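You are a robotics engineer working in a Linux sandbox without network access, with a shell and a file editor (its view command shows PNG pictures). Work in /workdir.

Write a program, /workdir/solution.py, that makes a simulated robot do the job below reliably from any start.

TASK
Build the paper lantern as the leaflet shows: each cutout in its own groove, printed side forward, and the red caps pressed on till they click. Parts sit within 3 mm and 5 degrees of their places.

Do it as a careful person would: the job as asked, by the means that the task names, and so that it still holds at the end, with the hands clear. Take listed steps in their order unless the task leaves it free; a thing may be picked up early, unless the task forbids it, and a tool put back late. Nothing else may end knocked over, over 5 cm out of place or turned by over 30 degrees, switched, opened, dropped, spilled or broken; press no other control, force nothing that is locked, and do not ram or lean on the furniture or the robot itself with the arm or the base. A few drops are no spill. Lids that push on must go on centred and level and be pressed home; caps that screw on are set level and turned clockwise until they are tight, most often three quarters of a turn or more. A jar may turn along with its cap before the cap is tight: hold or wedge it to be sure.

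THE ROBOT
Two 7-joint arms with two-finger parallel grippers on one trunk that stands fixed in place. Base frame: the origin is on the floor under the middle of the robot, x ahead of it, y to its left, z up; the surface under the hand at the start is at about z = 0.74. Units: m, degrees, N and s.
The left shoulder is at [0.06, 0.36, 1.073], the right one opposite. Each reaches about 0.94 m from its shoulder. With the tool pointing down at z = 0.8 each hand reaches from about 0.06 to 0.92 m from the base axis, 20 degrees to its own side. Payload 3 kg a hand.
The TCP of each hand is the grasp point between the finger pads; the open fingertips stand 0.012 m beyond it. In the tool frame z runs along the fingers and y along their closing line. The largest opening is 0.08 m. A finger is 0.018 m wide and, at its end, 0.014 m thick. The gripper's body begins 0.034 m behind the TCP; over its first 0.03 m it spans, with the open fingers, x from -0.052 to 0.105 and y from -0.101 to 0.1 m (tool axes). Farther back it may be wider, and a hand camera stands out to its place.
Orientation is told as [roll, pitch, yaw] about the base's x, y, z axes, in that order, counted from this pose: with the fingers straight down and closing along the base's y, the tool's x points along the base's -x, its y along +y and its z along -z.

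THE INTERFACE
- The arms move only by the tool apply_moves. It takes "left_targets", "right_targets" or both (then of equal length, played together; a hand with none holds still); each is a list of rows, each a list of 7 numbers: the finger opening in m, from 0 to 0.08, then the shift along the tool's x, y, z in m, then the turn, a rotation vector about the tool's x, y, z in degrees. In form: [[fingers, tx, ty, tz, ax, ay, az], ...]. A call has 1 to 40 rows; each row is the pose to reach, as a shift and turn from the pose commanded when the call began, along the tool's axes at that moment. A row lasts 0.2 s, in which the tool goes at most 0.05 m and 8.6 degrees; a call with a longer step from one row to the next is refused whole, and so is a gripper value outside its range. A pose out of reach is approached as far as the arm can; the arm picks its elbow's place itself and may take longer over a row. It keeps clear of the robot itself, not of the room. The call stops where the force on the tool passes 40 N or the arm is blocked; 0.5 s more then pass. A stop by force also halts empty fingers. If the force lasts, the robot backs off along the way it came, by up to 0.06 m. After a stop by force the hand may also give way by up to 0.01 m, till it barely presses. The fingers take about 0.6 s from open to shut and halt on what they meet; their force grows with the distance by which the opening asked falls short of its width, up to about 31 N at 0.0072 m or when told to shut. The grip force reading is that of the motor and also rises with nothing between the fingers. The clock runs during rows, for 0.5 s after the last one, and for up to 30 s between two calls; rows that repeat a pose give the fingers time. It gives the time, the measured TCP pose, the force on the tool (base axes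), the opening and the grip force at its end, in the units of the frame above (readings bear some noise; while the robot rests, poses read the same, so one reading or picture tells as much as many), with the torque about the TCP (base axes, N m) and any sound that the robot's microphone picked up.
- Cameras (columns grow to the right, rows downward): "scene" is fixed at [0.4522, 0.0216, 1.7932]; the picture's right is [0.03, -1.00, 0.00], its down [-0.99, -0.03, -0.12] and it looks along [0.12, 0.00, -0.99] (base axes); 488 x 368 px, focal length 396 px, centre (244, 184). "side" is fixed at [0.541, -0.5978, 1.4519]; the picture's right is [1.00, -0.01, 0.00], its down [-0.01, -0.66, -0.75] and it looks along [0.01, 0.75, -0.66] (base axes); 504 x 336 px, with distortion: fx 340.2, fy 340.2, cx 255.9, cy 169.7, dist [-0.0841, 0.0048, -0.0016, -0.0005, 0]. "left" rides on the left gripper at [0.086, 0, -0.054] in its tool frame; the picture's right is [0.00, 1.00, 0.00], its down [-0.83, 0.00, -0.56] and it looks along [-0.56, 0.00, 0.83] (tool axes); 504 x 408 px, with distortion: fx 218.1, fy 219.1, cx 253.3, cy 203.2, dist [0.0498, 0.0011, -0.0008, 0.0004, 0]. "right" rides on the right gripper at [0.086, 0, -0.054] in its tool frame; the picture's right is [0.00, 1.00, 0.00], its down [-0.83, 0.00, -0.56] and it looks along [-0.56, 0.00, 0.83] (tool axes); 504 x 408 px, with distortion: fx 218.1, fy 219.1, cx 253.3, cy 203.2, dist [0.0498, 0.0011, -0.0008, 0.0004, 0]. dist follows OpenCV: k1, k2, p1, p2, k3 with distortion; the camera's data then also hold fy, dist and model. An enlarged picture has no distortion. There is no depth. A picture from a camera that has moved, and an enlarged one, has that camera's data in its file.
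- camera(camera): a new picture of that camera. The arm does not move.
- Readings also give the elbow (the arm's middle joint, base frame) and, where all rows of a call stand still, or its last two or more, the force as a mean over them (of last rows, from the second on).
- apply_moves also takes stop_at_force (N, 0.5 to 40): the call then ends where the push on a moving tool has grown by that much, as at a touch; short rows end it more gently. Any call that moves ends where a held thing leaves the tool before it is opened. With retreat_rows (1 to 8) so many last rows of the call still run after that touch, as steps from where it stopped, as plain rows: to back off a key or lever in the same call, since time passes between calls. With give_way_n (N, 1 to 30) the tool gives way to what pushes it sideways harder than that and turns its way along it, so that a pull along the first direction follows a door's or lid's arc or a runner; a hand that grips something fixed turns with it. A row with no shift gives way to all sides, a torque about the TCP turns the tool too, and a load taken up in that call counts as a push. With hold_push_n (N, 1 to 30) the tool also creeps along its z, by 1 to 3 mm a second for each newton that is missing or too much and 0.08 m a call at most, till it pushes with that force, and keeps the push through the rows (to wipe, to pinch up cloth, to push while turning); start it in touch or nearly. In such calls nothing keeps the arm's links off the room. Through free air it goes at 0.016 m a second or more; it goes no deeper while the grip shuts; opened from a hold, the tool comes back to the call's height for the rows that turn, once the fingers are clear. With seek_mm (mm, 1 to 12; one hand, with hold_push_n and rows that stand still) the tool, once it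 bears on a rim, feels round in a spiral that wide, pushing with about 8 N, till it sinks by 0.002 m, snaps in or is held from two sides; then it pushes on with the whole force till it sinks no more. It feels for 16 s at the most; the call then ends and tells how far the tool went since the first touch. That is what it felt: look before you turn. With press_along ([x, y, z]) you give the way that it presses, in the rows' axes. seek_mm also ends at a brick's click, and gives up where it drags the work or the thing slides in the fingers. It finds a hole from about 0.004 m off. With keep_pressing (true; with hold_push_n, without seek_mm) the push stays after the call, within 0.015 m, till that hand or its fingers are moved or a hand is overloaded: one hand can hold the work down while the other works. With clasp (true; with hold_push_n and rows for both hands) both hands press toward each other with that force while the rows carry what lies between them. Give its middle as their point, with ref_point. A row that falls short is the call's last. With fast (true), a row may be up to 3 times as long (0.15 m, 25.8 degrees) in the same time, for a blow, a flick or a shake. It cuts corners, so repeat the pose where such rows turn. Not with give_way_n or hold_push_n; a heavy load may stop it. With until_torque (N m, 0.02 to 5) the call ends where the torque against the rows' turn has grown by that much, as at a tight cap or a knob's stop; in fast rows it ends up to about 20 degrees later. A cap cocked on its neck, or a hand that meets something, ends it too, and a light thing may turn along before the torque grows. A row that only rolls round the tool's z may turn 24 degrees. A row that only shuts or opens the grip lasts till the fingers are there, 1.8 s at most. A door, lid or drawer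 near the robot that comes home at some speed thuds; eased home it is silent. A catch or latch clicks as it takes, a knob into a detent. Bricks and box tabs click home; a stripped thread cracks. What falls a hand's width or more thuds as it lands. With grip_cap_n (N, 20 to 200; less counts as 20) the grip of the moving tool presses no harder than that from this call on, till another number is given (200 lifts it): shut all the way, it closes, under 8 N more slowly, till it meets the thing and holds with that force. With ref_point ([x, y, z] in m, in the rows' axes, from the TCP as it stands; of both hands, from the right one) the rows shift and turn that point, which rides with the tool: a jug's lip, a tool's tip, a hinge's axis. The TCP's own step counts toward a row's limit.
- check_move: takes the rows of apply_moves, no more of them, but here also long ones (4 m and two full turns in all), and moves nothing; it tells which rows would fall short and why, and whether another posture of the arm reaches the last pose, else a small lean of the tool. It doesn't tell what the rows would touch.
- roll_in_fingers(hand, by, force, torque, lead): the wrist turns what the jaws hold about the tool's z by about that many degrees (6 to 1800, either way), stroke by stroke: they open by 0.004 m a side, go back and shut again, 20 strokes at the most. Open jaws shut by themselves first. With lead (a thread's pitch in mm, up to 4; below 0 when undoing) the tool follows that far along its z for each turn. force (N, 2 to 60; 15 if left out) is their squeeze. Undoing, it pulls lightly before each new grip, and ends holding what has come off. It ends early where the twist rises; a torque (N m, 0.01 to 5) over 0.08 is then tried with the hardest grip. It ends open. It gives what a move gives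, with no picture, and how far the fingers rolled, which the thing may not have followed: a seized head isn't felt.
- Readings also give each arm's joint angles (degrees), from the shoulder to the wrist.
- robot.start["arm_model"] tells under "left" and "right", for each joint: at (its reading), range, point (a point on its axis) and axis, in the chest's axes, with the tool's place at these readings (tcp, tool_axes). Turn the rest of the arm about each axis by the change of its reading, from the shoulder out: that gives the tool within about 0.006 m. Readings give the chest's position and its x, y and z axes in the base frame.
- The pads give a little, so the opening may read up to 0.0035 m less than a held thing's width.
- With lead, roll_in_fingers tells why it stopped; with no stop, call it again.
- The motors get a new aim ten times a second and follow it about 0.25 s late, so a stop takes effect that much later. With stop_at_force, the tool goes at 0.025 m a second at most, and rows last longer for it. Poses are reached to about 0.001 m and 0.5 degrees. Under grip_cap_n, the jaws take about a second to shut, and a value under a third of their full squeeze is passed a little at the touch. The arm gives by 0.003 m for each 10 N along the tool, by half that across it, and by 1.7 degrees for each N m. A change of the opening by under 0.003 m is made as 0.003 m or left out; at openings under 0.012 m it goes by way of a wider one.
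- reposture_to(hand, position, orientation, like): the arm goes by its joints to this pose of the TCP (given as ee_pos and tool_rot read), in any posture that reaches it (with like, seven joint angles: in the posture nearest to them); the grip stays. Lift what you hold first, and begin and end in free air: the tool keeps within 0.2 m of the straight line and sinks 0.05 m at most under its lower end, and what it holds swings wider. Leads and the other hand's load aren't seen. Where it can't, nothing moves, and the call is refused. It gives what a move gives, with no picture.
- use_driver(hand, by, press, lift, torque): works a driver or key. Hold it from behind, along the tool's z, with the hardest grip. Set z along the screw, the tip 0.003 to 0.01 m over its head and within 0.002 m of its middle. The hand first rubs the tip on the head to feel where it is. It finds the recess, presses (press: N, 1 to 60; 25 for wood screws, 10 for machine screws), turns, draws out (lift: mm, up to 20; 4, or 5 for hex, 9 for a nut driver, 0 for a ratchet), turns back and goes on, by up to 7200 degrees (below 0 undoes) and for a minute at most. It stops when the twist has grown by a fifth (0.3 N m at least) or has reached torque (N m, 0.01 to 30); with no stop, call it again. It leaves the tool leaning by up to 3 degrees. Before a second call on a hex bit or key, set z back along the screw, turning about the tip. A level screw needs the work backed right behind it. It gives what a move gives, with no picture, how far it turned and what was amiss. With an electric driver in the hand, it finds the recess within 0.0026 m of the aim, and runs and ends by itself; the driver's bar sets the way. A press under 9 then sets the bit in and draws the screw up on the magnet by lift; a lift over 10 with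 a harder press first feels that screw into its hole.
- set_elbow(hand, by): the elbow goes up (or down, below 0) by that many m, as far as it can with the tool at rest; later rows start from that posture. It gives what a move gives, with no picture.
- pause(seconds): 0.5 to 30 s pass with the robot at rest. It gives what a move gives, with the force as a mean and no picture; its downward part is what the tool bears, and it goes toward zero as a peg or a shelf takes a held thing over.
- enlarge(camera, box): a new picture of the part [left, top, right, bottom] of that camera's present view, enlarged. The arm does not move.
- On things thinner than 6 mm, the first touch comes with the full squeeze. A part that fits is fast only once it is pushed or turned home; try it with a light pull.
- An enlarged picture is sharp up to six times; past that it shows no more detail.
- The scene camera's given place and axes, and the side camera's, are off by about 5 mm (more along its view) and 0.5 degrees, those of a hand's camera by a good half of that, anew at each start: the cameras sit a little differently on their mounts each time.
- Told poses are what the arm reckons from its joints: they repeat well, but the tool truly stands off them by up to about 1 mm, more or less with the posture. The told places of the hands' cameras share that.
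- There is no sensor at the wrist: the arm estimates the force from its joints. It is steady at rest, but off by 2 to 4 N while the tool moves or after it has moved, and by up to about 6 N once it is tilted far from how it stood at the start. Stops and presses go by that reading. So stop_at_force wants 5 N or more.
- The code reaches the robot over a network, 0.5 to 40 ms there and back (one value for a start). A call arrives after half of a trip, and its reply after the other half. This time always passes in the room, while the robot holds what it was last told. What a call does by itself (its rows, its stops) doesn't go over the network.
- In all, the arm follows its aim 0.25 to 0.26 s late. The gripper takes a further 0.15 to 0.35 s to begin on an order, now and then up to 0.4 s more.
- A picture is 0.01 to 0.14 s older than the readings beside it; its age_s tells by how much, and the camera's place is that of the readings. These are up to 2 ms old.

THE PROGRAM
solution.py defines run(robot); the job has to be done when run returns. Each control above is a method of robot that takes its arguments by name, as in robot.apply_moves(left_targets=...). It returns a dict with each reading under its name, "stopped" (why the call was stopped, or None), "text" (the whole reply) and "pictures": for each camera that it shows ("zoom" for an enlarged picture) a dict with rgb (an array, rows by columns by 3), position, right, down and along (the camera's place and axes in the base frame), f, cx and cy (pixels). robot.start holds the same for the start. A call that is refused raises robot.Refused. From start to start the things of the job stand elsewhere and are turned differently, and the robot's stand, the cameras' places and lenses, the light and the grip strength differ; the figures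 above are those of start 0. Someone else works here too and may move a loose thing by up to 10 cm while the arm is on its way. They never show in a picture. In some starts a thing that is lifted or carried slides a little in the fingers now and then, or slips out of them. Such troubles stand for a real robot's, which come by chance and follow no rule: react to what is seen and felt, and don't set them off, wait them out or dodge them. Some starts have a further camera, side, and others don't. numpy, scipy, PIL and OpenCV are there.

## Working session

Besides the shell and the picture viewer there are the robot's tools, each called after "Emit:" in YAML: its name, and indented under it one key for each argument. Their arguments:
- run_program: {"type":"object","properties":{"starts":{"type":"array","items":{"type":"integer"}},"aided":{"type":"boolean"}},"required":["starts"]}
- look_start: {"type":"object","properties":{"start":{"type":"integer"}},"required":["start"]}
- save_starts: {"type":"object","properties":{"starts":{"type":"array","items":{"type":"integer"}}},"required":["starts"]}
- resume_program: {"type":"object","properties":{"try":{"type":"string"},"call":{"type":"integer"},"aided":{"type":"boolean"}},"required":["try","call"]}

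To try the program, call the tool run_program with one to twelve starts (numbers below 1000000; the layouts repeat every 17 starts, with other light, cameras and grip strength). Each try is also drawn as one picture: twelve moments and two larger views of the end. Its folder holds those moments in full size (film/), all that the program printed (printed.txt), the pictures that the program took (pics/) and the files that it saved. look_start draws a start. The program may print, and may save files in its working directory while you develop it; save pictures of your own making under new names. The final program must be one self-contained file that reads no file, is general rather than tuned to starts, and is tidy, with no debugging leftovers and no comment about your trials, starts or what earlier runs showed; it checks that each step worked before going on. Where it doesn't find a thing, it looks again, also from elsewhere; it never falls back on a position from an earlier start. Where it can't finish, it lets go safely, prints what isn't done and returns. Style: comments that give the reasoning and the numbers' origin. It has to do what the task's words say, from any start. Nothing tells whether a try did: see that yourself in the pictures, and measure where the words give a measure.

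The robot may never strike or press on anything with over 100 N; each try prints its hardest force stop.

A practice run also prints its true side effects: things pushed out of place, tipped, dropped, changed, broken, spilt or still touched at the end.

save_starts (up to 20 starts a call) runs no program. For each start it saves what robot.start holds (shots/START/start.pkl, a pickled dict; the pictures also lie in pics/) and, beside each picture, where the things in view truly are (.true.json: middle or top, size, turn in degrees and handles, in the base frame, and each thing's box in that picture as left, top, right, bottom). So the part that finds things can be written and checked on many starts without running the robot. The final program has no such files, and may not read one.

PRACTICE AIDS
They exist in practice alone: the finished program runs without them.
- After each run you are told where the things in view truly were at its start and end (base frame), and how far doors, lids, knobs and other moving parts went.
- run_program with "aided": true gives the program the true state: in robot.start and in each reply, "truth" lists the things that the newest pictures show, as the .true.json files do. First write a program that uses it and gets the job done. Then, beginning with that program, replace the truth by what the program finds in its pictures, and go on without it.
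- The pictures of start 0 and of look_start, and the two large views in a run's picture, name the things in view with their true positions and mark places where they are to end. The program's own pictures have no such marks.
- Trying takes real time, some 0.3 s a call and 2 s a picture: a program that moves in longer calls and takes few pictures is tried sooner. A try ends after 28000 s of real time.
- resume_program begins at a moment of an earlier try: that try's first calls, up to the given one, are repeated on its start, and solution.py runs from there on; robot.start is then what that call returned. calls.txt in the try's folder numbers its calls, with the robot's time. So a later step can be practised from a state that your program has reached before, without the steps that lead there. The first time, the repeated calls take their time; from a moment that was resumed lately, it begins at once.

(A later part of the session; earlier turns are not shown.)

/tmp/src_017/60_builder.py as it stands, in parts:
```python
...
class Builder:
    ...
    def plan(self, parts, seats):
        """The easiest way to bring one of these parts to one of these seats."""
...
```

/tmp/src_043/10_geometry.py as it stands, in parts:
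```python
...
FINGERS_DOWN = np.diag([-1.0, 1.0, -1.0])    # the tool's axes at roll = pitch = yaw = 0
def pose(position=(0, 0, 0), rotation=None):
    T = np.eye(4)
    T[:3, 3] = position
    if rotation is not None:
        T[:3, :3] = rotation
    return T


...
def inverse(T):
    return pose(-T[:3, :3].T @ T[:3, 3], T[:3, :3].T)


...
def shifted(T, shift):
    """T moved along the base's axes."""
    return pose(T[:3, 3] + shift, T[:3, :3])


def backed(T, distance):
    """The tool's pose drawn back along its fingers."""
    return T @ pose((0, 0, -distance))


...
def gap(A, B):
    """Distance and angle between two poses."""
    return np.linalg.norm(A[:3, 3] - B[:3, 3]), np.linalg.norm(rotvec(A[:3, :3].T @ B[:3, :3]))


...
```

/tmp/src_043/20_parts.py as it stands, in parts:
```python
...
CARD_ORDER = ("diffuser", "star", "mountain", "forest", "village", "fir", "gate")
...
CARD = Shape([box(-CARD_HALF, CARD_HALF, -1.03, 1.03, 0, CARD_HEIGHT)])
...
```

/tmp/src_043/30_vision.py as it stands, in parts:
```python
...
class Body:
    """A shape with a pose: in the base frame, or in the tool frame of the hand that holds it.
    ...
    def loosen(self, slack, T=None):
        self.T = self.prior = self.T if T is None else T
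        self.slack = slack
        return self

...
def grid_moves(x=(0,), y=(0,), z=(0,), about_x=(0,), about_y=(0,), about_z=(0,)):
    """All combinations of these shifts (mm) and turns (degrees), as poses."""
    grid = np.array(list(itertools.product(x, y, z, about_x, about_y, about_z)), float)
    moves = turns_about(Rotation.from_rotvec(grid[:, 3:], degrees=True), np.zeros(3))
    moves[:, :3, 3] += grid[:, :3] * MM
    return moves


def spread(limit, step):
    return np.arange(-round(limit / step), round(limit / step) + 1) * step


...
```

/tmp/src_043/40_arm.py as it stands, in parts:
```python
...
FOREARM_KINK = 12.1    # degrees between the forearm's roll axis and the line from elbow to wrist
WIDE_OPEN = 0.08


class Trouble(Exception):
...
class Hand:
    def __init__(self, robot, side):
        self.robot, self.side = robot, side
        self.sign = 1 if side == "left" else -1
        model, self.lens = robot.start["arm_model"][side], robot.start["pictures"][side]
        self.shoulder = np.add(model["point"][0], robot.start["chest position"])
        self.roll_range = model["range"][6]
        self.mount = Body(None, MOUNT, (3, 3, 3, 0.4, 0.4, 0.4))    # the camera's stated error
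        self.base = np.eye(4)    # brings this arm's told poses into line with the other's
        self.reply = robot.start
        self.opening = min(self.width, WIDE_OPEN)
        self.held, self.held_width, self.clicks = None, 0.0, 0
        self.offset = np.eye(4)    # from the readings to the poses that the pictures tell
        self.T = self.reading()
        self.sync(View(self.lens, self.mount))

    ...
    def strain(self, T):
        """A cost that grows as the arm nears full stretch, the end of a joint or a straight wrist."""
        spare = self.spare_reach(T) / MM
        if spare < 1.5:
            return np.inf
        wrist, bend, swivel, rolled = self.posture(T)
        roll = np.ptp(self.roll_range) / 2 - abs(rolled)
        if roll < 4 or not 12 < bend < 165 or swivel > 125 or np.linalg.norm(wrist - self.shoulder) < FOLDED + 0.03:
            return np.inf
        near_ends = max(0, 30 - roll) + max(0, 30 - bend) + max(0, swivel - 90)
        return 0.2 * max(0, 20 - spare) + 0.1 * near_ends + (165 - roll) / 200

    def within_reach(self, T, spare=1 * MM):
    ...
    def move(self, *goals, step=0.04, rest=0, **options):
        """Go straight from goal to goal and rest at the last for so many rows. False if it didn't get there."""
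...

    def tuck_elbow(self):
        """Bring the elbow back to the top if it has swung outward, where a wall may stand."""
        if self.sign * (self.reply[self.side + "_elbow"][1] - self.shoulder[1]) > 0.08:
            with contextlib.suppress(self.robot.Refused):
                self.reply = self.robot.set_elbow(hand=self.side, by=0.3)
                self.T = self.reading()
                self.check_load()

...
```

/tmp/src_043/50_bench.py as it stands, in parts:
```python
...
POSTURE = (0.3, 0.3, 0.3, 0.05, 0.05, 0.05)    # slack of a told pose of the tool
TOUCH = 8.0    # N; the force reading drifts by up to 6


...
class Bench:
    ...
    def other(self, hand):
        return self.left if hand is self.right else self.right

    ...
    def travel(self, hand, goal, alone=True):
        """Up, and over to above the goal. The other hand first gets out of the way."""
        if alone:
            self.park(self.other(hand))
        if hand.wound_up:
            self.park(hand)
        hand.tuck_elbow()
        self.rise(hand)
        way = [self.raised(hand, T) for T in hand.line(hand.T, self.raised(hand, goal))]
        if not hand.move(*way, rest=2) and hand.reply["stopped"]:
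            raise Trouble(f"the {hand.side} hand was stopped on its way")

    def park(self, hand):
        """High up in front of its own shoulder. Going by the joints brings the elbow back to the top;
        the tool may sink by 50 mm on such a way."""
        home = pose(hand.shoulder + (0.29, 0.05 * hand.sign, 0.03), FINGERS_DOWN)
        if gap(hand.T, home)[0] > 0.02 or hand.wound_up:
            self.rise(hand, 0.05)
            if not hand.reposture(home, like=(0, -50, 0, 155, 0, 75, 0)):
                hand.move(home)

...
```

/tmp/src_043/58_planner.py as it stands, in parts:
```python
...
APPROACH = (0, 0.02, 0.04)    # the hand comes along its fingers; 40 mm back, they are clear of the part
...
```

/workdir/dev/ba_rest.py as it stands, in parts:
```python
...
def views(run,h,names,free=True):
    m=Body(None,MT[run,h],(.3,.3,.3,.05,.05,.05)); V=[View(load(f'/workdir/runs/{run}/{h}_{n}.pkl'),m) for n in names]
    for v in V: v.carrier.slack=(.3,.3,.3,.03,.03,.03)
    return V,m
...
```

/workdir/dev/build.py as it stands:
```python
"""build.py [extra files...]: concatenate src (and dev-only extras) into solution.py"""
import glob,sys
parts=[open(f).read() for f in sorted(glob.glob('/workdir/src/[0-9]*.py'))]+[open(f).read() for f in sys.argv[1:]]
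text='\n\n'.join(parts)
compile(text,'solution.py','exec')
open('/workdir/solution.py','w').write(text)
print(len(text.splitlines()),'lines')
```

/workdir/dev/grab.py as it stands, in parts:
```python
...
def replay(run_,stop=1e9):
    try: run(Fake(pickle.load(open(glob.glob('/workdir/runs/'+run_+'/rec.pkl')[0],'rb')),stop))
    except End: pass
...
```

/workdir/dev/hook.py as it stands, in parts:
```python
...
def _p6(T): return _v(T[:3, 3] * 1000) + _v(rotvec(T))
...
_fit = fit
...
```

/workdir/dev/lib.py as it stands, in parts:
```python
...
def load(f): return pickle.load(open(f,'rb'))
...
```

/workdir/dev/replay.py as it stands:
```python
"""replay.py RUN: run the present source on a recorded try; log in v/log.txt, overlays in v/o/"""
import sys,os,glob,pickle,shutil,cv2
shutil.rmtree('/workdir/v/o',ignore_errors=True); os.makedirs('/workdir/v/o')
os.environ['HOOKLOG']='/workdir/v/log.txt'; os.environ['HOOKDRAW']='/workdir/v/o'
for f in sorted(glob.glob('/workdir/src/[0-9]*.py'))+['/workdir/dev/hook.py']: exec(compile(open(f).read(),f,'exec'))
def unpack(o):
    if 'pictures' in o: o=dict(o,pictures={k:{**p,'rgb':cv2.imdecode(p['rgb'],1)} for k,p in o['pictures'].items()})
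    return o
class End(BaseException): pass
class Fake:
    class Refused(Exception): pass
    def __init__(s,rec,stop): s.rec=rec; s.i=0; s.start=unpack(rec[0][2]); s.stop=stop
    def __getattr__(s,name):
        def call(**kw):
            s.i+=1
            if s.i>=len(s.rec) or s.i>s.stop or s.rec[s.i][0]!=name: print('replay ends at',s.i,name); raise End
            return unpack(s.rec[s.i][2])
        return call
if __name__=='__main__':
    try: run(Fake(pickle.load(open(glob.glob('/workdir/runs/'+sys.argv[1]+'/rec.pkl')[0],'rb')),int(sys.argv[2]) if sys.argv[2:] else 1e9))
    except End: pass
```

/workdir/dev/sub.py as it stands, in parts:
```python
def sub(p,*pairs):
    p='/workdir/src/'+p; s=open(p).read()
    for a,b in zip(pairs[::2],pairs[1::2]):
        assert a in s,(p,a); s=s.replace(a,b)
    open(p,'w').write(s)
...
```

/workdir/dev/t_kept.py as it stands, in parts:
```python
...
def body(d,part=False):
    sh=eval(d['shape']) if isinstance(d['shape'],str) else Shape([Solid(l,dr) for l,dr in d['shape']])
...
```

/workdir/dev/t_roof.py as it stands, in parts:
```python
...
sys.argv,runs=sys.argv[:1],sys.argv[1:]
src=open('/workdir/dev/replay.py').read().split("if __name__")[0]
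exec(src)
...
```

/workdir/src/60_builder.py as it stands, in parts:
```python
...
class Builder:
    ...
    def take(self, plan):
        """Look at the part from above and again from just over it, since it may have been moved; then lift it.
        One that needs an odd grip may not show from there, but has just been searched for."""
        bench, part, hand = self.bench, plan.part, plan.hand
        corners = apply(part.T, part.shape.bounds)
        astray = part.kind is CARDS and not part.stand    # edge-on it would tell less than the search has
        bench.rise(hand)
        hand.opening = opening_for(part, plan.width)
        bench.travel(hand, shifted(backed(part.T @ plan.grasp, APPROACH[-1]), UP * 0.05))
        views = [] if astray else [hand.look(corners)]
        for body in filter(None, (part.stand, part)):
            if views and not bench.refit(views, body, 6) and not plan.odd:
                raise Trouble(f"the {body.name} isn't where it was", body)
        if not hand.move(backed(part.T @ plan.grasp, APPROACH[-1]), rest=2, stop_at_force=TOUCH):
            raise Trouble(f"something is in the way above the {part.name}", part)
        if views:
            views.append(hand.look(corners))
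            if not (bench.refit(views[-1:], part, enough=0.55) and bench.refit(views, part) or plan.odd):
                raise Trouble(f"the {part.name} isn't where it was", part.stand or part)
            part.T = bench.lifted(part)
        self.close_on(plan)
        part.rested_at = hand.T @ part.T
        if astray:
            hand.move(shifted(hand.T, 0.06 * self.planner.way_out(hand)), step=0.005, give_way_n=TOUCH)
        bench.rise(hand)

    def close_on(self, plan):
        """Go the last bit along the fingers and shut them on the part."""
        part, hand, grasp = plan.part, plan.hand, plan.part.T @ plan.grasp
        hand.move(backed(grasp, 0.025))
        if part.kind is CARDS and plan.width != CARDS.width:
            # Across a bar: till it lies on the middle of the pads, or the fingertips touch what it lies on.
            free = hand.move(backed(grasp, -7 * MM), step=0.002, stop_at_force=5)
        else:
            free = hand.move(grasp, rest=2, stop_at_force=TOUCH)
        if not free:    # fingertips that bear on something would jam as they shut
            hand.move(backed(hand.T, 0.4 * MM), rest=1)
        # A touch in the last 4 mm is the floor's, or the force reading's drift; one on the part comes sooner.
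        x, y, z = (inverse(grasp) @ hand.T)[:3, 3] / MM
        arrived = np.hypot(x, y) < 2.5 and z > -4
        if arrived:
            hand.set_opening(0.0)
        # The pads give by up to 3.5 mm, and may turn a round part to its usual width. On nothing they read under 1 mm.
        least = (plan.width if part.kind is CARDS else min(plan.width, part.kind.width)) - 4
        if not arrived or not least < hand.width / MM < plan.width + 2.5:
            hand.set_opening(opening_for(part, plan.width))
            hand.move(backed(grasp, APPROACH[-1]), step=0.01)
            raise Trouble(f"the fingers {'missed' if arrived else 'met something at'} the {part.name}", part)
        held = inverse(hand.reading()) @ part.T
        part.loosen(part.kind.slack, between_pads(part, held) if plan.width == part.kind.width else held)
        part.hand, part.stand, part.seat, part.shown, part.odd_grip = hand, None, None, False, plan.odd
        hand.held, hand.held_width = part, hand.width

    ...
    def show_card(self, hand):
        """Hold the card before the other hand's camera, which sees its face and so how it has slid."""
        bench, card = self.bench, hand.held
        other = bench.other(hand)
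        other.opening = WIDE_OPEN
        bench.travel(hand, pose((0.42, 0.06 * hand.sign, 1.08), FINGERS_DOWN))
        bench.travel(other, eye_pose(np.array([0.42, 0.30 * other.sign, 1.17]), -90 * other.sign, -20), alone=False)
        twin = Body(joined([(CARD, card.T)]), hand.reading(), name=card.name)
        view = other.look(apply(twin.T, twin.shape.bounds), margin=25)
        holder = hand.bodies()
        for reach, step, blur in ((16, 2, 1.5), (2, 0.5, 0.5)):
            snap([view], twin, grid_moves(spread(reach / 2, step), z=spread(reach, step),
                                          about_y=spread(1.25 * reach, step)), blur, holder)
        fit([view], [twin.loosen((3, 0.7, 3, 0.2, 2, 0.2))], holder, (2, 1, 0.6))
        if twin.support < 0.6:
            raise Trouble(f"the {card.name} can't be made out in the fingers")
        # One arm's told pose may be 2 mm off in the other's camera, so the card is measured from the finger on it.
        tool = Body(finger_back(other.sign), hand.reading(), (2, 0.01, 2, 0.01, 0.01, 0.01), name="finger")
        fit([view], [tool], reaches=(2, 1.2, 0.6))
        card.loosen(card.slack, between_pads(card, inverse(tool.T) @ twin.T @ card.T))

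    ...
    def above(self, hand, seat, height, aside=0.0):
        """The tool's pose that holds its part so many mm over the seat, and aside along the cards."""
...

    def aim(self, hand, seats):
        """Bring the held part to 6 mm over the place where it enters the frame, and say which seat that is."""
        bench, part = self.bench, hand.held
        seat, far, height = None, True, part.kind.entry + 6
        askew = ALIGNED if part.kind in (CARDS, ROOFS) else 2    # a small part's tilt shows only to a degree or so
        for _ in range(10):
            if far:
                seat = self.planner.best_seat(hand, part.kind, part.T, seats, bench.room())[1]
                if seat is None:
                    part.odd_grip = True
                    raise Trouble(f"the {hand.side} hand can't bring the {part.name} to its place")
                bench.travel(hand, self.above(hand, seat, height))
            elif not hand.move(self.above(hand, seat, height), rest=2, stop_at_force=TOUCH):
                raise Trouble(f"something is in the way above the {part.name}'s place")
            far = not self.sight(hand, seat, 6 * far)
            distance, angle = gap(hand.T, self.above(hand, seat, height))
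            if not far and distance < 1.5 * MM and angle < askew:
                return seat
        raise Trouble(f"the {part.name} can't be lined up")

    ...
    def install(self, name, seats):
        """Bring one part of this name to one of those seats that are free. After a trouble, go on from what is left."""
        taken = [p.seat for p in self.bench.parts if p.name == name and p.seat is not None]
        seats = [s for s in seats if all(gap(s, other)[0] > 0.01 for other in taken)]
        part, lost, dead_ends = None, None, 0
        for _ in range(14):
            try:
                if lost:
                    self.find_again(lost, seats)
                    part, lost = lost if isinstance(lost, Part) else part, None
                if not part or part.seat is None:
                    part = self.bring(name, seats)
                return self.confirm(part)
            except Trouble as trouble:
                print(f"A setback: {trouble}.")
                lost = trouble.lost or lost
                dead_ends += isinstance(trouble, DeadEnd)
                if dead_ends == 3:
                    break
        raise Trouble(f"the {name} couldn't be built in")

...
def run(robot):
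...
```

```bash
cd /workdir; cat > /tmp/t_show.py <<'E'
import sys,os,glob,pickle,time
sys.argv=[sys.argv[0]]+sys.argv[1:]
src=open('/workdir/dev/replay.py').read().replace("if __name__=='__main__':","if 0:")
exec(src)
old=Builder.show_card
_snap=snap
def snap(views,body,moves,blur,others=()):
    if blur==1.5 and body.name in CARD_ORDER and len(moves)>2000 and body.shape is not CARD:
        import copy
        tw=Body(body.shape,body.T,name=body.name); t=time.process_time()
        _snap(views,tw,grid_moves(spread(12,3),z=np.arange(-6,33,3),about_y=spread(27,3)),2.2,others)
        for step in (1.5,0.5): _snap(views,tw,grid_moves(spread(3*step,step),z=spread(3*step,step),about_y=spread(3*step,step)),0.75*step+0.1,others)
        _fit(views,[tw.loosen((3, 0.7, 3, 0.2, 2, 0.2))],others,(2,1,0.6))
        print(views[0].number,body.name,'%.2f'%tw.support,_p6(inverse(body.T)@tw.T),'%.1f s'%(time.process_time()-t))
    return _snap(views,body,moves,blur,others)
for name,stop in zip(sys.argv[1::2],sys.argv[2::2]):
    _ST['n']=0
    try: run(Fake(pickle.load(open('/workdir/runs/'+name+'/rec.pkl','rb')),int(stop)))
    except End: pass
E
grep -H "show_card" runs/04[03]*/log.txt; python /tmp/t_show.py 043_start139 152 043_start136 133 2>&1 | grep -v "A setback"
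```

```text
runs/040_start124/log.txt:131 220.7 show_card left
runs/040_start124/log.txt:277 465.1 show_card right
runs/040_start126/log.txt:172 306.5 show_card left
runs/040_start126/log.txt:202 351.1 show_card right
runs/040_start126/log.txt:256 438.6 show_card right
runs/040_start129/log.txt:272 439.8 show_card left
runs/040_start130/log.txt:156 269.6 show_card left
runs/040_start130/log.txt:275 479.1 show_card left
runs/040_start131/log.txt:216 334.6 show_card right
runs/040_start131/log.txt:323 521.7 show_card left
runs/040_start132/log.txt:132 217.1 show_card left
runs/040_start134/log.txt:227 341.0 show_card left
runs/040_start134/log.txt:257 386.1 show_card right
runs/040_start134/log.txt:265 400.6 show_card right
runs/040_start135/log.txt:181 277.8 show_card left
runs/043_start136/log.txt:128 210.7 show_card left
runs/043_start139/log.txt:110 193.6 show_card left
runs/043_start139/log.txt:118 208.4 show_card left
runs/043_start139/log.txt:126 223.4 show_card left
runs/043_start139/log.txt:139 243.4 show_card left
runs/043_start139/log.txt:147 259.0 show_card left
114 diffuser 0.91 [0.1 1.2 18.7][-0.3 13.7 -0.0] 0.1 s
122 diffuser 0.89 [0.1 1.4 18.9][-0.3 13.4 -0.0] 0.1 s
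130 diffuser 0.82 [0.2 1.5 19.0][-0.3 13.5 -0.0] 0.1 s
143 diffuser 0.91 [0.2 0.0 23.0][0.0 14.4 -0.1] 0.1 s
151 diffuser 0.99 [-9.3 -0.2 2.5][0.1 -0.1 -0.1] 0.1 s
replay ends at 153 apply_moves
132 star 0.95 [-0.1 1.3 12.5][-0.1 13.3 -0.0] 0.1 s
replay ends at 134 apply_moves
```

```bash
cd /workdir; cat > /tmp/e.py <<'E'
exec(open('dev/sub.py').read())
sub('60_builder.py',
'''        for reach, step, blur in ((16, 2, 1.5), (2, 0.5, 0.5)):
            snap([view], twin, grid_moves(spread(reach / 2, step), z=spread(reach, step),
                                          about_y=spread(1.25 * reach, step)), blur, holder)
''',
'''        # It may have slid by all of the 22 mm that the fingers overlap it, and swung about them.
        snap([view], twin, grid_moves(spread(12, 3), z=np.arange(-6, 33, 3), about_y=spread(27, 3)), 2.2, holder)
        for step in (1.5, 0.5):
            near = spread(3 * step, step)
            snap([view], twin, grid_moves(near, z=near, about_y=near), 0.8 * step, holder)
''',
'''        if not hand.move(backed(part.T @ plan.grasp, APPROACH[-1]), rest=2, stop_at_force=TOUCH):
''',
'''        if not hand.approach(backed(part.T @ plan.grasp, APPROACH[-1])):
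''',
'''            elif not hand.move(self.above(hand, seat, height), rest=2, stop_at_force=TOUCH):
''',
'''            elif not hand.approach(self.above(hand, seat, height)):
''',
'''            free = hand.move(grasp, rest=2, stop_at_force=TOUCH)
''',
'''            free = hand.approach(grasp)
''',
'''        part, lost, dead_ends = None, None, 0
''',
'''        part, lost, dead_ends = None, None, 0
        self.bench.left.balked, self.bench.right.balked = [], []
''')
sub('40_arm.py',
'''        self.held, self.held_width, self.clicks = None, 0.0, 0
''',
'''        self.held, self.held_width, self.clicks = None, 0.0, 0
        self.balked = []    # poses that it failed to get to
''',
'''        """A cost that grows as the arm nears full stretch, the end of a joint or a straight wrist."""
''',
'''        """A cost that grows as the arm nears full stretch, the end of a joint, a straight wrist,
        or a pose that it has failed to get to."""
''',
'''        return 0.2 * max(0, 20 - spare) + 0.1 * near_ends + (165 - roll) / 200
''',
'''        failures = sum(np.all(np.less(gap(T, other), (0.06, 25))) for other in self.balked)
        return 0.2 * max(0, 20 - spare) + 0.1 * near_ends + (165 - roll) / 200 + 3 * failures
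''',
'''    def tuck_elbow(self):
''',
'''    def approach(self, goal):
        """Go there gently, stopping at a touch. False if it didn't get there; later plans then rather go elsewhere."""
        arrived = self.move(goal, rest=2, stop_at_force=TOUCH)
        self.balked += [goal] * (not arrived)
        return arrived

    def tuck_elbow(self):
''',
'''WIDE_OPEN = 0.08
''',
'''WIDE_OPEN = 0.08
TOUCH = 8.0    # N; the force reading drifts by up to 6
''')
sub('50_bench.py',
'''TOUCH = 8.0    # N; the force reading drifts by up to 6
''','',
'''            self.park(self.other(hand))
''',
'''            self.park(self.other(hand), making_way=hand.sign * goal[1, 3] < -0.1)
''',
'''    def park(self, hand):
        """High up in front of its own shoulder. Going by the joints brings the elbow back to the top;
        the tool may sink by 50 mm on such a way."""
        home = pose(hand.shoulder + (0.29, 0.05 * hand.sign, 0.03), FINGERS_DOWN)
        if gap(hand.T, home)[0] > 0.02 or hand.wound_up:
''',
'''    def park(self, hand, making_way=False):
        """High up in front of its own shoulder, and higher still if the other hand is to pass underneath.
        Going by the joints brings the elbow back to the top; the tool may sink by 50 mm on such a way."""
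        home = pose(hand.shoulder + (0.29, 0.05 * hand.sign, 0.03), FINGERS_DOWN)
        higher = shifted(home, (0, 0.04 * hand.sign, 0.13))
        home = higher if making_way or gap(hand.T, higher)[0] < 0.02 else home
        if gap(hand.T, home)[0] > 0.02 or hand.wound_up:
''')
E
python /tmp/e.py; awk 'length>120' src/*.py; python dev/build.py dev/hook.py dev/keep.py; cat src/55_finder.py
```

```text
2437 lines
# ----------------------------------------------------------------------------------------------
# Finding the things
# ----------------------------------------------------------------------------------------------

# Shares of red and green in each card's colour.
CARD_COLOURS = {"diffuser": (0.36, 0.34), "star": (0.52, 0.39), "mountain": (0.19, 0.34), "forest": (0.14, 0.46),
                "village": (0.69, 0.19), "fir": (0.24, 0.48), "gate": (0.50, 0.34)}
# Camera places (hand, x, y) that cover the arms' reach; the later ones look behind tall things.
STATIONS = (("right", 0.58, -0.33), ("left", 0.58, 0.36), ("right", 0.55, -0.05), ("left", 0.62, 0.10),
            ("right", 0.66, -0.45), ("left", 0.66, 0.45), ("right", 0.40, -0.20), ("left", 0.40, 0.25))


class Finder:
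    def __init__(self, bench):
        self.bench = bench

    def overviews(self):
        """Views from high above: from three stations first, then from one more each time."""
        views = []
        for side, x, y in STATIONS:
            hand = getattr(self.bench, side)
            self.bench.travel(hand, eye_pose(np.array([x, y, TABLE + 0.45]), 0, 17))
            views.append(hand.look())
            if len(views) >= 3:
                yield views

    def survey(self):
        """Find all that isn't known, looking from further stations while something is missing."""
        bench = self.bench
        for views in self.overviews():
            if not bench.frame:
                self.find_frame(PlanView(views))
                if not bench.frame:
                    continue
                self.calibrate()
            plan = PlanView(views)
            if not bench.mat:
                self.find_mat(plan)
            self.find_stands(plan)
            self.find_loose(plan)
            if not self.missing():
                return
        raise Trouble("not found: " + ", ".join(self.missing()))

    def missing(self):
        names = [b.name for b in self.bench.parts] + [b.name for b in (self.bench.frame, self.bench.mat) if b]
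        wanted = ("frame", "mat", "roof", "tealight", "tealight", "cap", "cap", *CARD_ORDER)
        return list((collections.Counter(wanted) - collections.Counter(names)).elements())

    def frame_in(self, view, T):
        """The frame as one picture has it, near this pose. The camera may be 10 mm off where it is told to sit."""
        frame = Body(FRAME, T, name="frame")
        snap([view], frame, grid_moves(spread(16, 2), spread(16, 2), spread(8, 4), about_z=spread(3, 3)), 1.2)
        snap([view], frame, grid_moves(spread(3, 1), spread(3, 1), spread(4, 2), about_z=spread(2, 1)), 0.5)
        frame.outlines = fit([view], [frame.loosen((6, 6, 5, 1, 1, 3))], reaches=(2.5, 1.5, 0.8, 0.4))
        return frame

    def find_frame(self, plan):
        for T in plan.search(FRAME, ON_MAT, range(0, 360, 4), 3):
            view = self.bench.look_at(Body(FRAME, T, name="frame"), distance=0.32)
            frame = self.frame_in(view, T)
            if frame.support > 0.65:
                self.bench.frame, frame.colour = frame, colour_in(view, frame)
                return

    def calibrate(self):
        """Find how the cameras truly sit on the hands: so that the frame stands in one place
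        from whichever side it is seen, and the fingers where they are."""
        bench, frame = self.bench, self.bench.frame
        marks = Body(finger_marks(WIDE_OPEN / 2 / MM), np.eye(4), hand=True)
        seen_at = {}
        for hand in sorted(bench.hands, key=lambda h: gap(h.T, frame.T)[0]):
            own = Body(FRAME, upright(*frame.T[:2, 3], ON_MAT, heading(frame.T)), (9, 9, 2, 0.4, 0.4, 3))
            toward = frame.T[:3, 3] - hand.shoulder
            yaws = np.degrees(np.arctan2(toward[1], toward[0])) + np.array([0, -80, 80])
            views = [bench.look_at(frame, 25, yaw + spread(10, 10), [hand], 0.30) for yaw in yaws]
            fingers = hand.look(apply(hand.T, marks.shape.bounds))
            fingers.blockers = []
            free = [hand.mount] + [v.carrier.loosen(POSTURE) for v in views]
            for _ in range(3):    # a picture that misled in one round is set right by the better camera of the next
                outlines = [self.frame_in(view, own.T).outlines[0] for view in views]
                for outline in outlines:
                    outline.body = own
                for reach in (30, 15, 8, 4, 2):
                    solve(outlines, [own, *free], reach * MM)
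                fit([*views, fingers], [own, marks], reaches=(3, 2, 1, 0.5), also_free=free)
                if own.support > 0.85 and marks.support > 0.6:
                    break
            seen_at[hand] = own.T
        # Each arm stands off its told poses by its own millimetre or so. Let them meet in the middle.
        middle = np.mean([T[:3, 3] for T in seen_at.values()], 0)
        for hand, T in seen_at.items():
            hand.base = pose(middle - T[:3, 3])
            frame.loosen(FLAT, hand.base @ T)

    def find_mat(self, plan):
        bench = self.bench
        mat = Body(MAT, plan.search(MAT, TABLE, np.arange(0, 180, 1.5), 1)[0], (8, 8, 1, 0.1, 0.1, 2), name="mat")
        fit(plan.views, [mat], bench.bodies(), (6, 3, 2))
        if mat.support > 0.5:
            mat.T = upright(*mat.T[:2, 3], TABLE, heading(mat.T) + 180 * (mat.T[0, 1] < 0))    # its y points away
            # The leaflet stands 25 mm behind the mat and leans back by 20 degrees. Keep out of all that strip.
            steps = [box(-500, 500, 180 + 0.36 * z, 400, 0, z + 10, False) for z in range(0, 260, 10)]
            # The table ends at a wall, 225 mm beyond the mat's left end. 35 mm are left for the hand to turn in.
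            wall = box(-700, -580, -700, 400, 0, 1000, False)
            bench.mat, bench.keep_out = mat, Body(Shape([*steps, wall]), mat.T, name="leaflet")
            bench.keep_out.colour = (170, 162, 150)    # white paper, as the hands' cameras show it

    def find_stands(self, plan):
        """The two stands. Once all seven cards are seen, each gets the name that its colour suits best."""
        bench = self.bench
        if len(bench.stands) == 2:
            return
        loaded = {n: joined([(STANDS[n], np.eye(4))] + [(CARD, T) for T in slot_places(n)]) for n in STANDS}
        tried = [s.T for s in bench.stands]
        for T in plan.search(loaded[3], ON_MAT, range(0, 180, 3), 40):
            if len(bench.stands) == 2 or len(tried) == 5:
                break
            if any(gap(T, other)[0] < 0.12 for other in tried) or not self.is_free(T):
                continue
            tried.append(T)
            T = T @ upright(0, 0, 0, 180 * (T[0, 1] < 0))    # its y away from the robot
            slant = (38, 32, 44)[len(plan.views) % 3]    # a second try puts another ground behind the cards
            view = bench.look_at(Body(loaded[4], T, name="stand"), slant, [heading(T) + 90])
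            for count in (4, 3):    # three slots would fit a part of four
                if self.read_stand(view, Body(loaded[count], T), count):
                    break
        cards = [p for p in bench.parts if p.kind is CARDS]
        if len(cards) == len(CARD_ORDER):
            unlike = np.array([[shares(c.colour) - CARD_COLOURS[n] for n in CARD_ORDER] for c in cards])
            for i, j in zip(*linear_sum_assignment(np.sum(unlike ** 2, 2))):
                cards[i].name = CARD_ORDER[j]
        elif len(bench.stands) == 2:    # one of them was misread: read both again
            bench.stands, bench.parts = [], [p for p in bench.parts if p not in cards]

    def read_stand(self, view, whole, count):
        """Fit a stand and its cards, and note each card's colour and printed side."""
        bench = self.bench
        for _ in range(2):
            snap([view], whole, grid_moves(spread(8, 2), spread(64, 2), about_z=spread(1.5, 1.5)), 1.2, bench.bodies())
        stand = Body(STANDS[count], whole.T, FLAT, name="stand")
        cards = [Part(CARDS, whole.T @ T, "card") for T in slot_places(count)]
        for card in cards:
            snap([view], card, grid_moves(about_x=spread(4, 0.4)), 0.5, [stand, *cards])
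            card.loosen((3, 1.5, 1, 3, 0.3, 1)).stand = stand
        fit([view], [stand, *cards], bench.bodies(), (3, 2, 1, 0.5))
        # Blur merges the two edges of a card's top, which leaves 60 % of its outline. Chance gives up to 50 %.
        if min(b.support for b in [stand, *cards]) < 0.54:
            return False
        x, z = np.meshgrid(np.arange(-70, 70, 0.3), np.arange(CARD_HEIGHT - 7.5, CARD_HEIGHT - 1.5, 0.3))
        for card in cards:
            bar = sample(view.smooth, view.project(apply(card.T, np.dstack([x, 0 * x - 1, z]) * MM))[0])
            card.colour, light = np.median(bar, (0, 1)), bar.mean(2)
            # The print's snow stands out of the top bar by 14 % or more, the grain of a blank face by 3 %.
            card.blank = np.percentile(light - ndimage.median_filter(light, 15), 99.5) < 0.06 * light.mean()
        # The diffuser is blank on both sides. It counts as facing like the others.
        for card in cards:
            if np.linalg.norm(shares(card.colour) - CARD_COLOURS["diffuser"]) < 0.07:
                card.blank = np.mean([other.blank for other in cards if other is not card]) > 0.5
        for card, slot in zip(cards, slot_places(count)):
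            card.slot = slot @ upright(0, 0, 0, 180 * card.blank)
            card.loosen(CARDS.slack, stand.T @ card.slot)
        stand.colour = colour_in(view, stand, cards)
        bench.stands.append(stand)
        bench.parts += cards
        return True

    def search(self, part, seats):
        """Find a part that was dropped or moved, however it lies: near its last place, then further off.
        Till then it keeps its last pose, so that the hands stay as high as it can stand."""
        bench, others, likely = self.bench, self.bench.bodies(part), [part.rested_at, *seats]
        spot = np.r_[part.middle[:2], ON_MAT + 0.05]
        place = Body(Shape([box(-120, 120, -120, 120, -50, 30)]), pose(spot), name=part.name)
        far = 0.3 if part.kind in (CARDS, ROOFS) else 0.7    # round things roll
        rounds = ((views, far) for views in itertools.islice(self.overviews(), 0, None, 2))
        for views, reach in itertools.chain([(bench.look_around(part, place, 0.38), 0.17)], rounds):
            for T, colour in self.leads(views, part, spot, reach, likely) if views else ():
                twin = Body(part.shape, T, name=part.name)
                close = bench.look_around(part, twin, 0.3)
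                if close and self.pin_down(close, part, twin, colour, others, likely):
                    part.loosen(part.kind.slack, bench.lifted(twin)).stand = None
                    if part.kind is CARDS:
                        bench.note_slot(part)
                    return
            if reach == far and part.kind is not CARDS and self.find_upright(views, part):
                return
        raise DeadEnd(f"the {part.name} can't be found")

    def leads(self, views, part, spot, reach, likely):
        """Poses that are worth a close look, each with the colour to look for: where it was taken from if its
        edges show there, since it may just have dropped back; then what its colour suggests, if that has a support."""
        bench, others = self.bench, self.bench.bodies(part)
        twin = Body(part.shape, part.rested_at, (4, 4, 4, 5, 5, 5), name=part.name)
        fit(views, [twin], [b for b in others if b.shape is not CARD], (7, 4, 2, 1))
        if twin.support > 0.75 and twin.seen >= 100:    # a shorter outline may fit the mat's grid by chance
            yield twin.T, part.colour
        room = bench.room(part, bench.keep_out)
        # The gate's colour was taken upright. Lying flat in the light, it looks like the frame's top.
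        for colour in [part.colour] + [bench.frame.colour] * (part.name == "gate"):
            for T in hunt(views, part, others, spot, reach, likely, colour):
                points = apply(T, part.shape.skin)
                x, _, z = points.mean(0)
                if np.min(points[:, 2] - room.heights(points)) < 0.04 and x > 0.2 and z > TABLE - 0.01:
                    yield T, colour

    def pin_down(self, views, part, twin, colour, others, likely=()):
        """Bring the twin to the part's pose in close views, by its colour and then by its edges. Where some
        of it lies in shadow, its colour leads further astray. False if it isn't there."""
        lead, fits = twin.T, []
        twin.T = hunt(views, part, others, twin.middle, 0.06, [lead, *likely], colour)[0]
        for _ in range(2):    # the second time from the best of the first
            for T in [*part.look_alikes(twin.T), lead]:
                for slack, reaches in ((4, (4, 2, 1, 0.6)), (15, (12, 8, 8, 4, 4, 2, 1, 0.6))):
                    fits.append(Body(part.shape, T, (slack,) * 3 + (3 * slack,) * 3, name=part.name))
                    fit(views, fits[-1:], [b for b in others if b.shape is not CARD], reaches)
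            best = max(fits, key=self.credit)
            twin.T = part.like_last(best.T)
            if part.kind is not ROOFS and not 0.45 < best.support < 0.75:
                break
        return best.support > 0.6 and best.seen >= 40

    def credit(self, body):
        """How much speaks for a fitted pose. Nothing lies deep in the floor. A cap shows much the same
        outline however it is turned, and more of it from beneath, but it mostly stands or lies level."""
        surplus = body.support - 0.55 - 0.04 * max(0, self.bench.sunk(body) / MM - 2)
        if body.shape is not CAP:
            return body.seen * surplus
        tilt = angle_between(body.T[:3, 2], UP)
        return np.sqrt(body.seen) * (surplus - 0.08 * (min(tilt, abs(tilt - 90)) > 10))

    def follow(self, body):
        """Find the frame or a stand, with what sits in it, near where it was."""
        bench, was = self.bench, body.T
        whole = joined([(b.shape, inverse(was) @ b.T) for b in [body, *bench.riders(body)]])
        for views in self.overviews():
            places = PlanView(views).search(whole, ON_MAT, heading(was) + spread(60, 3), 30)
            for T in [T for T in places if gap(T, was)[0] < 0.16][:3]:
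                bench.put(body, T)
                view = bench.look_at(Body(whole, T, name=body.name), 30, distance=0.32, through=body)
                twin = Body(whole, T)
                moves = grid_moves(spread(14, 2), spread(14, 2), about_z=spread(3, 1.5))
                snap([view], twin, moves, 1.2, bench.bodies(body, *bench.riders(body)))
                bench.put(body, twin.T)
                if bench.refit([view], body, 3, FLAT):
                    return
            bench.put(body, was)
        raise DeadEnd(f"the {body.name} can't be found")

    def is_free(self, T):
        """Whether no known thing, bar the mat, stands at this place."""
        return self.bench.room().margin(np.array([[*T[:2, 3], ON_MAT + 3 * MM]]), False) > 0

    def red_spots(self, plan):
        """Places of red spots of a cap's size, the reddest first."""
        spots = []
        for view in plan.views:
            image, covered = plan.redrawn(view, ON_MAT + 8 * MM)
            r, g, b = np.moveaxis(image, -1, 0)
            redness = (r - 2 * g + b) / (r + 10) * (r > b) * covered    # 0.7 for a cap, about 0 for wood
            stats, centres = cv2.connectedComponentsWithStats((redness > 0.3).astype(np.uint8))[2:]
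            for area, centre in zip(stats[1:, cv2.CC_STAT_AREA] * (plan.CELL / MM) ** 2, centres[1:, ::-1]):
                top = np.r_[plan.CORNER + centre * plan.CELL, ON_MAT + 8 * MM]
                if 60 < area < 700 and view.visible(top[None], self.bench.bodies(self.bench.mat))[0]:
                    spots.append((abs(area - 330), upright(*top)))
        return [T for _, T in sorted(spots, key=lambda spot: spot[0])]

    def standing(self, plan, kind, name):
        """Roofs, tealights or caps that stand upright where nothing is known. Each has to bear a close look."""
        if kind is CAPS:
            places = self.red_spots(plan)
        elif kind is ROOFS:
            places = plan.search(ROOF, ON_MAT - 3 * MM, range(0, 180, 4), 12)
        else:
            places = plan.search(Shape(lines=circle(0, 0, 20, 18.5)), ON_MAT - 3 * MM, [0], 12)
        tried = []
        for T in places:
            if len(tried) < 4 and self.is_free(T) and all(gap(T, other)[0] > 0.015 for other in tried):
                tried.append(T)
                part = Part(kind, upright(*T[:2, 3], self.bench.floor_under(T[:3, 3]), heading(T)), name)
                if self.examine(part):
                    yield part

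    def find_loose(self, plan):
        for kind, name in ((ROOFS, "roof"), (TEALIGHTS, "tealight"), (CAPS, "cap")):
            for part in itertools.islice(self.standing(plan, kind, name), self.missing().count(name)):
                self.bench.parts.append(part)

    def find_upright(self, views, part):
        """Look for a lost roof, tealight or cap as at the start, in case its colour doesn't set it off."""
        self.bench.parts.remove(part)
        try:
            twin = next(self.standing(PlanView(views), part.kind, part.name), None)
        finally:
            self.bench.parts.append(part)
        if twin:
            part.loosen(part.kind.slack, twin.T)
        return bool(twin)

    def examine(self, part):
        """Look closely at a loose part from two sides. It may lie aslant on the mat's edge."""
        bench = self.bench
        slack = {ROOFS: (4, 4, 4, 4, 4, 2), TEALIGHTS: (4, 4, 4, 15, 15, 0.01), CAPS: (4, 4, 4, 3, 3, 0.01)}[part.kind]
        first = bench.look_at(part, 20, distance=0.24)
        others = bench.bodies(bench.mat)    # the mat would hide an end that is guessed too low
        if part.kind is ROOFS:
            snap([first], part, grid_moves(spread(10, 2), spread(10, 2), about_z=spread(3, 1)), 2.5, others)
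        if part.kind is not CAPS:
            tilts = spread(4, 2) if part.kind is ROOFS else spread(24, 8)
            moves = grid_moves(spread(10, 2), spread(10, 2), spread(4, 4), about_x=tilts, about_y=tilts)
            snap([first], part, moves, 1.5, others)
        if not bench.refit([first], part, 10, slack):
            return False
        yaw = heading(first.carrier.T @ pose(rotation=FINGERS_DOWN))
        second = bench.look_at(part, 25, [yaw + a for a in (-120, -90, -60, 60, 90, 120)], distance=0.24)
        fit([first, second], [part.loosen(slack)], others, (5, 4))
        found = bench.refit([first, second], part, 0, slack)
        part.colour = colour_in(first, part)
        part.loosen(part.kind.slack, bench.lifted(part))
        return found
```

```bash
cd /workdir; sed -i 's/higher = shifted(home, (0, 0.04 \* hand.sign, 0.13))/higher = shifted(home, UP * 0.15)/' src/50_bench.py; grep -n "higher" src/50_bench.py; python dev/build.py dev/hook.py dev/keep.py; rm -rf /tmp/src_044; cp -r src /tmp/src_044
```

```text
69:        """High up in front of its own shoulder, and higher still if the other hand is to pass underneath.
72:        higher = shifted(home, UP * 0.15)
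73:        home = higher if making_way or gap(hand.T, higher)[0] < 0.02 else home
2437 lines
```

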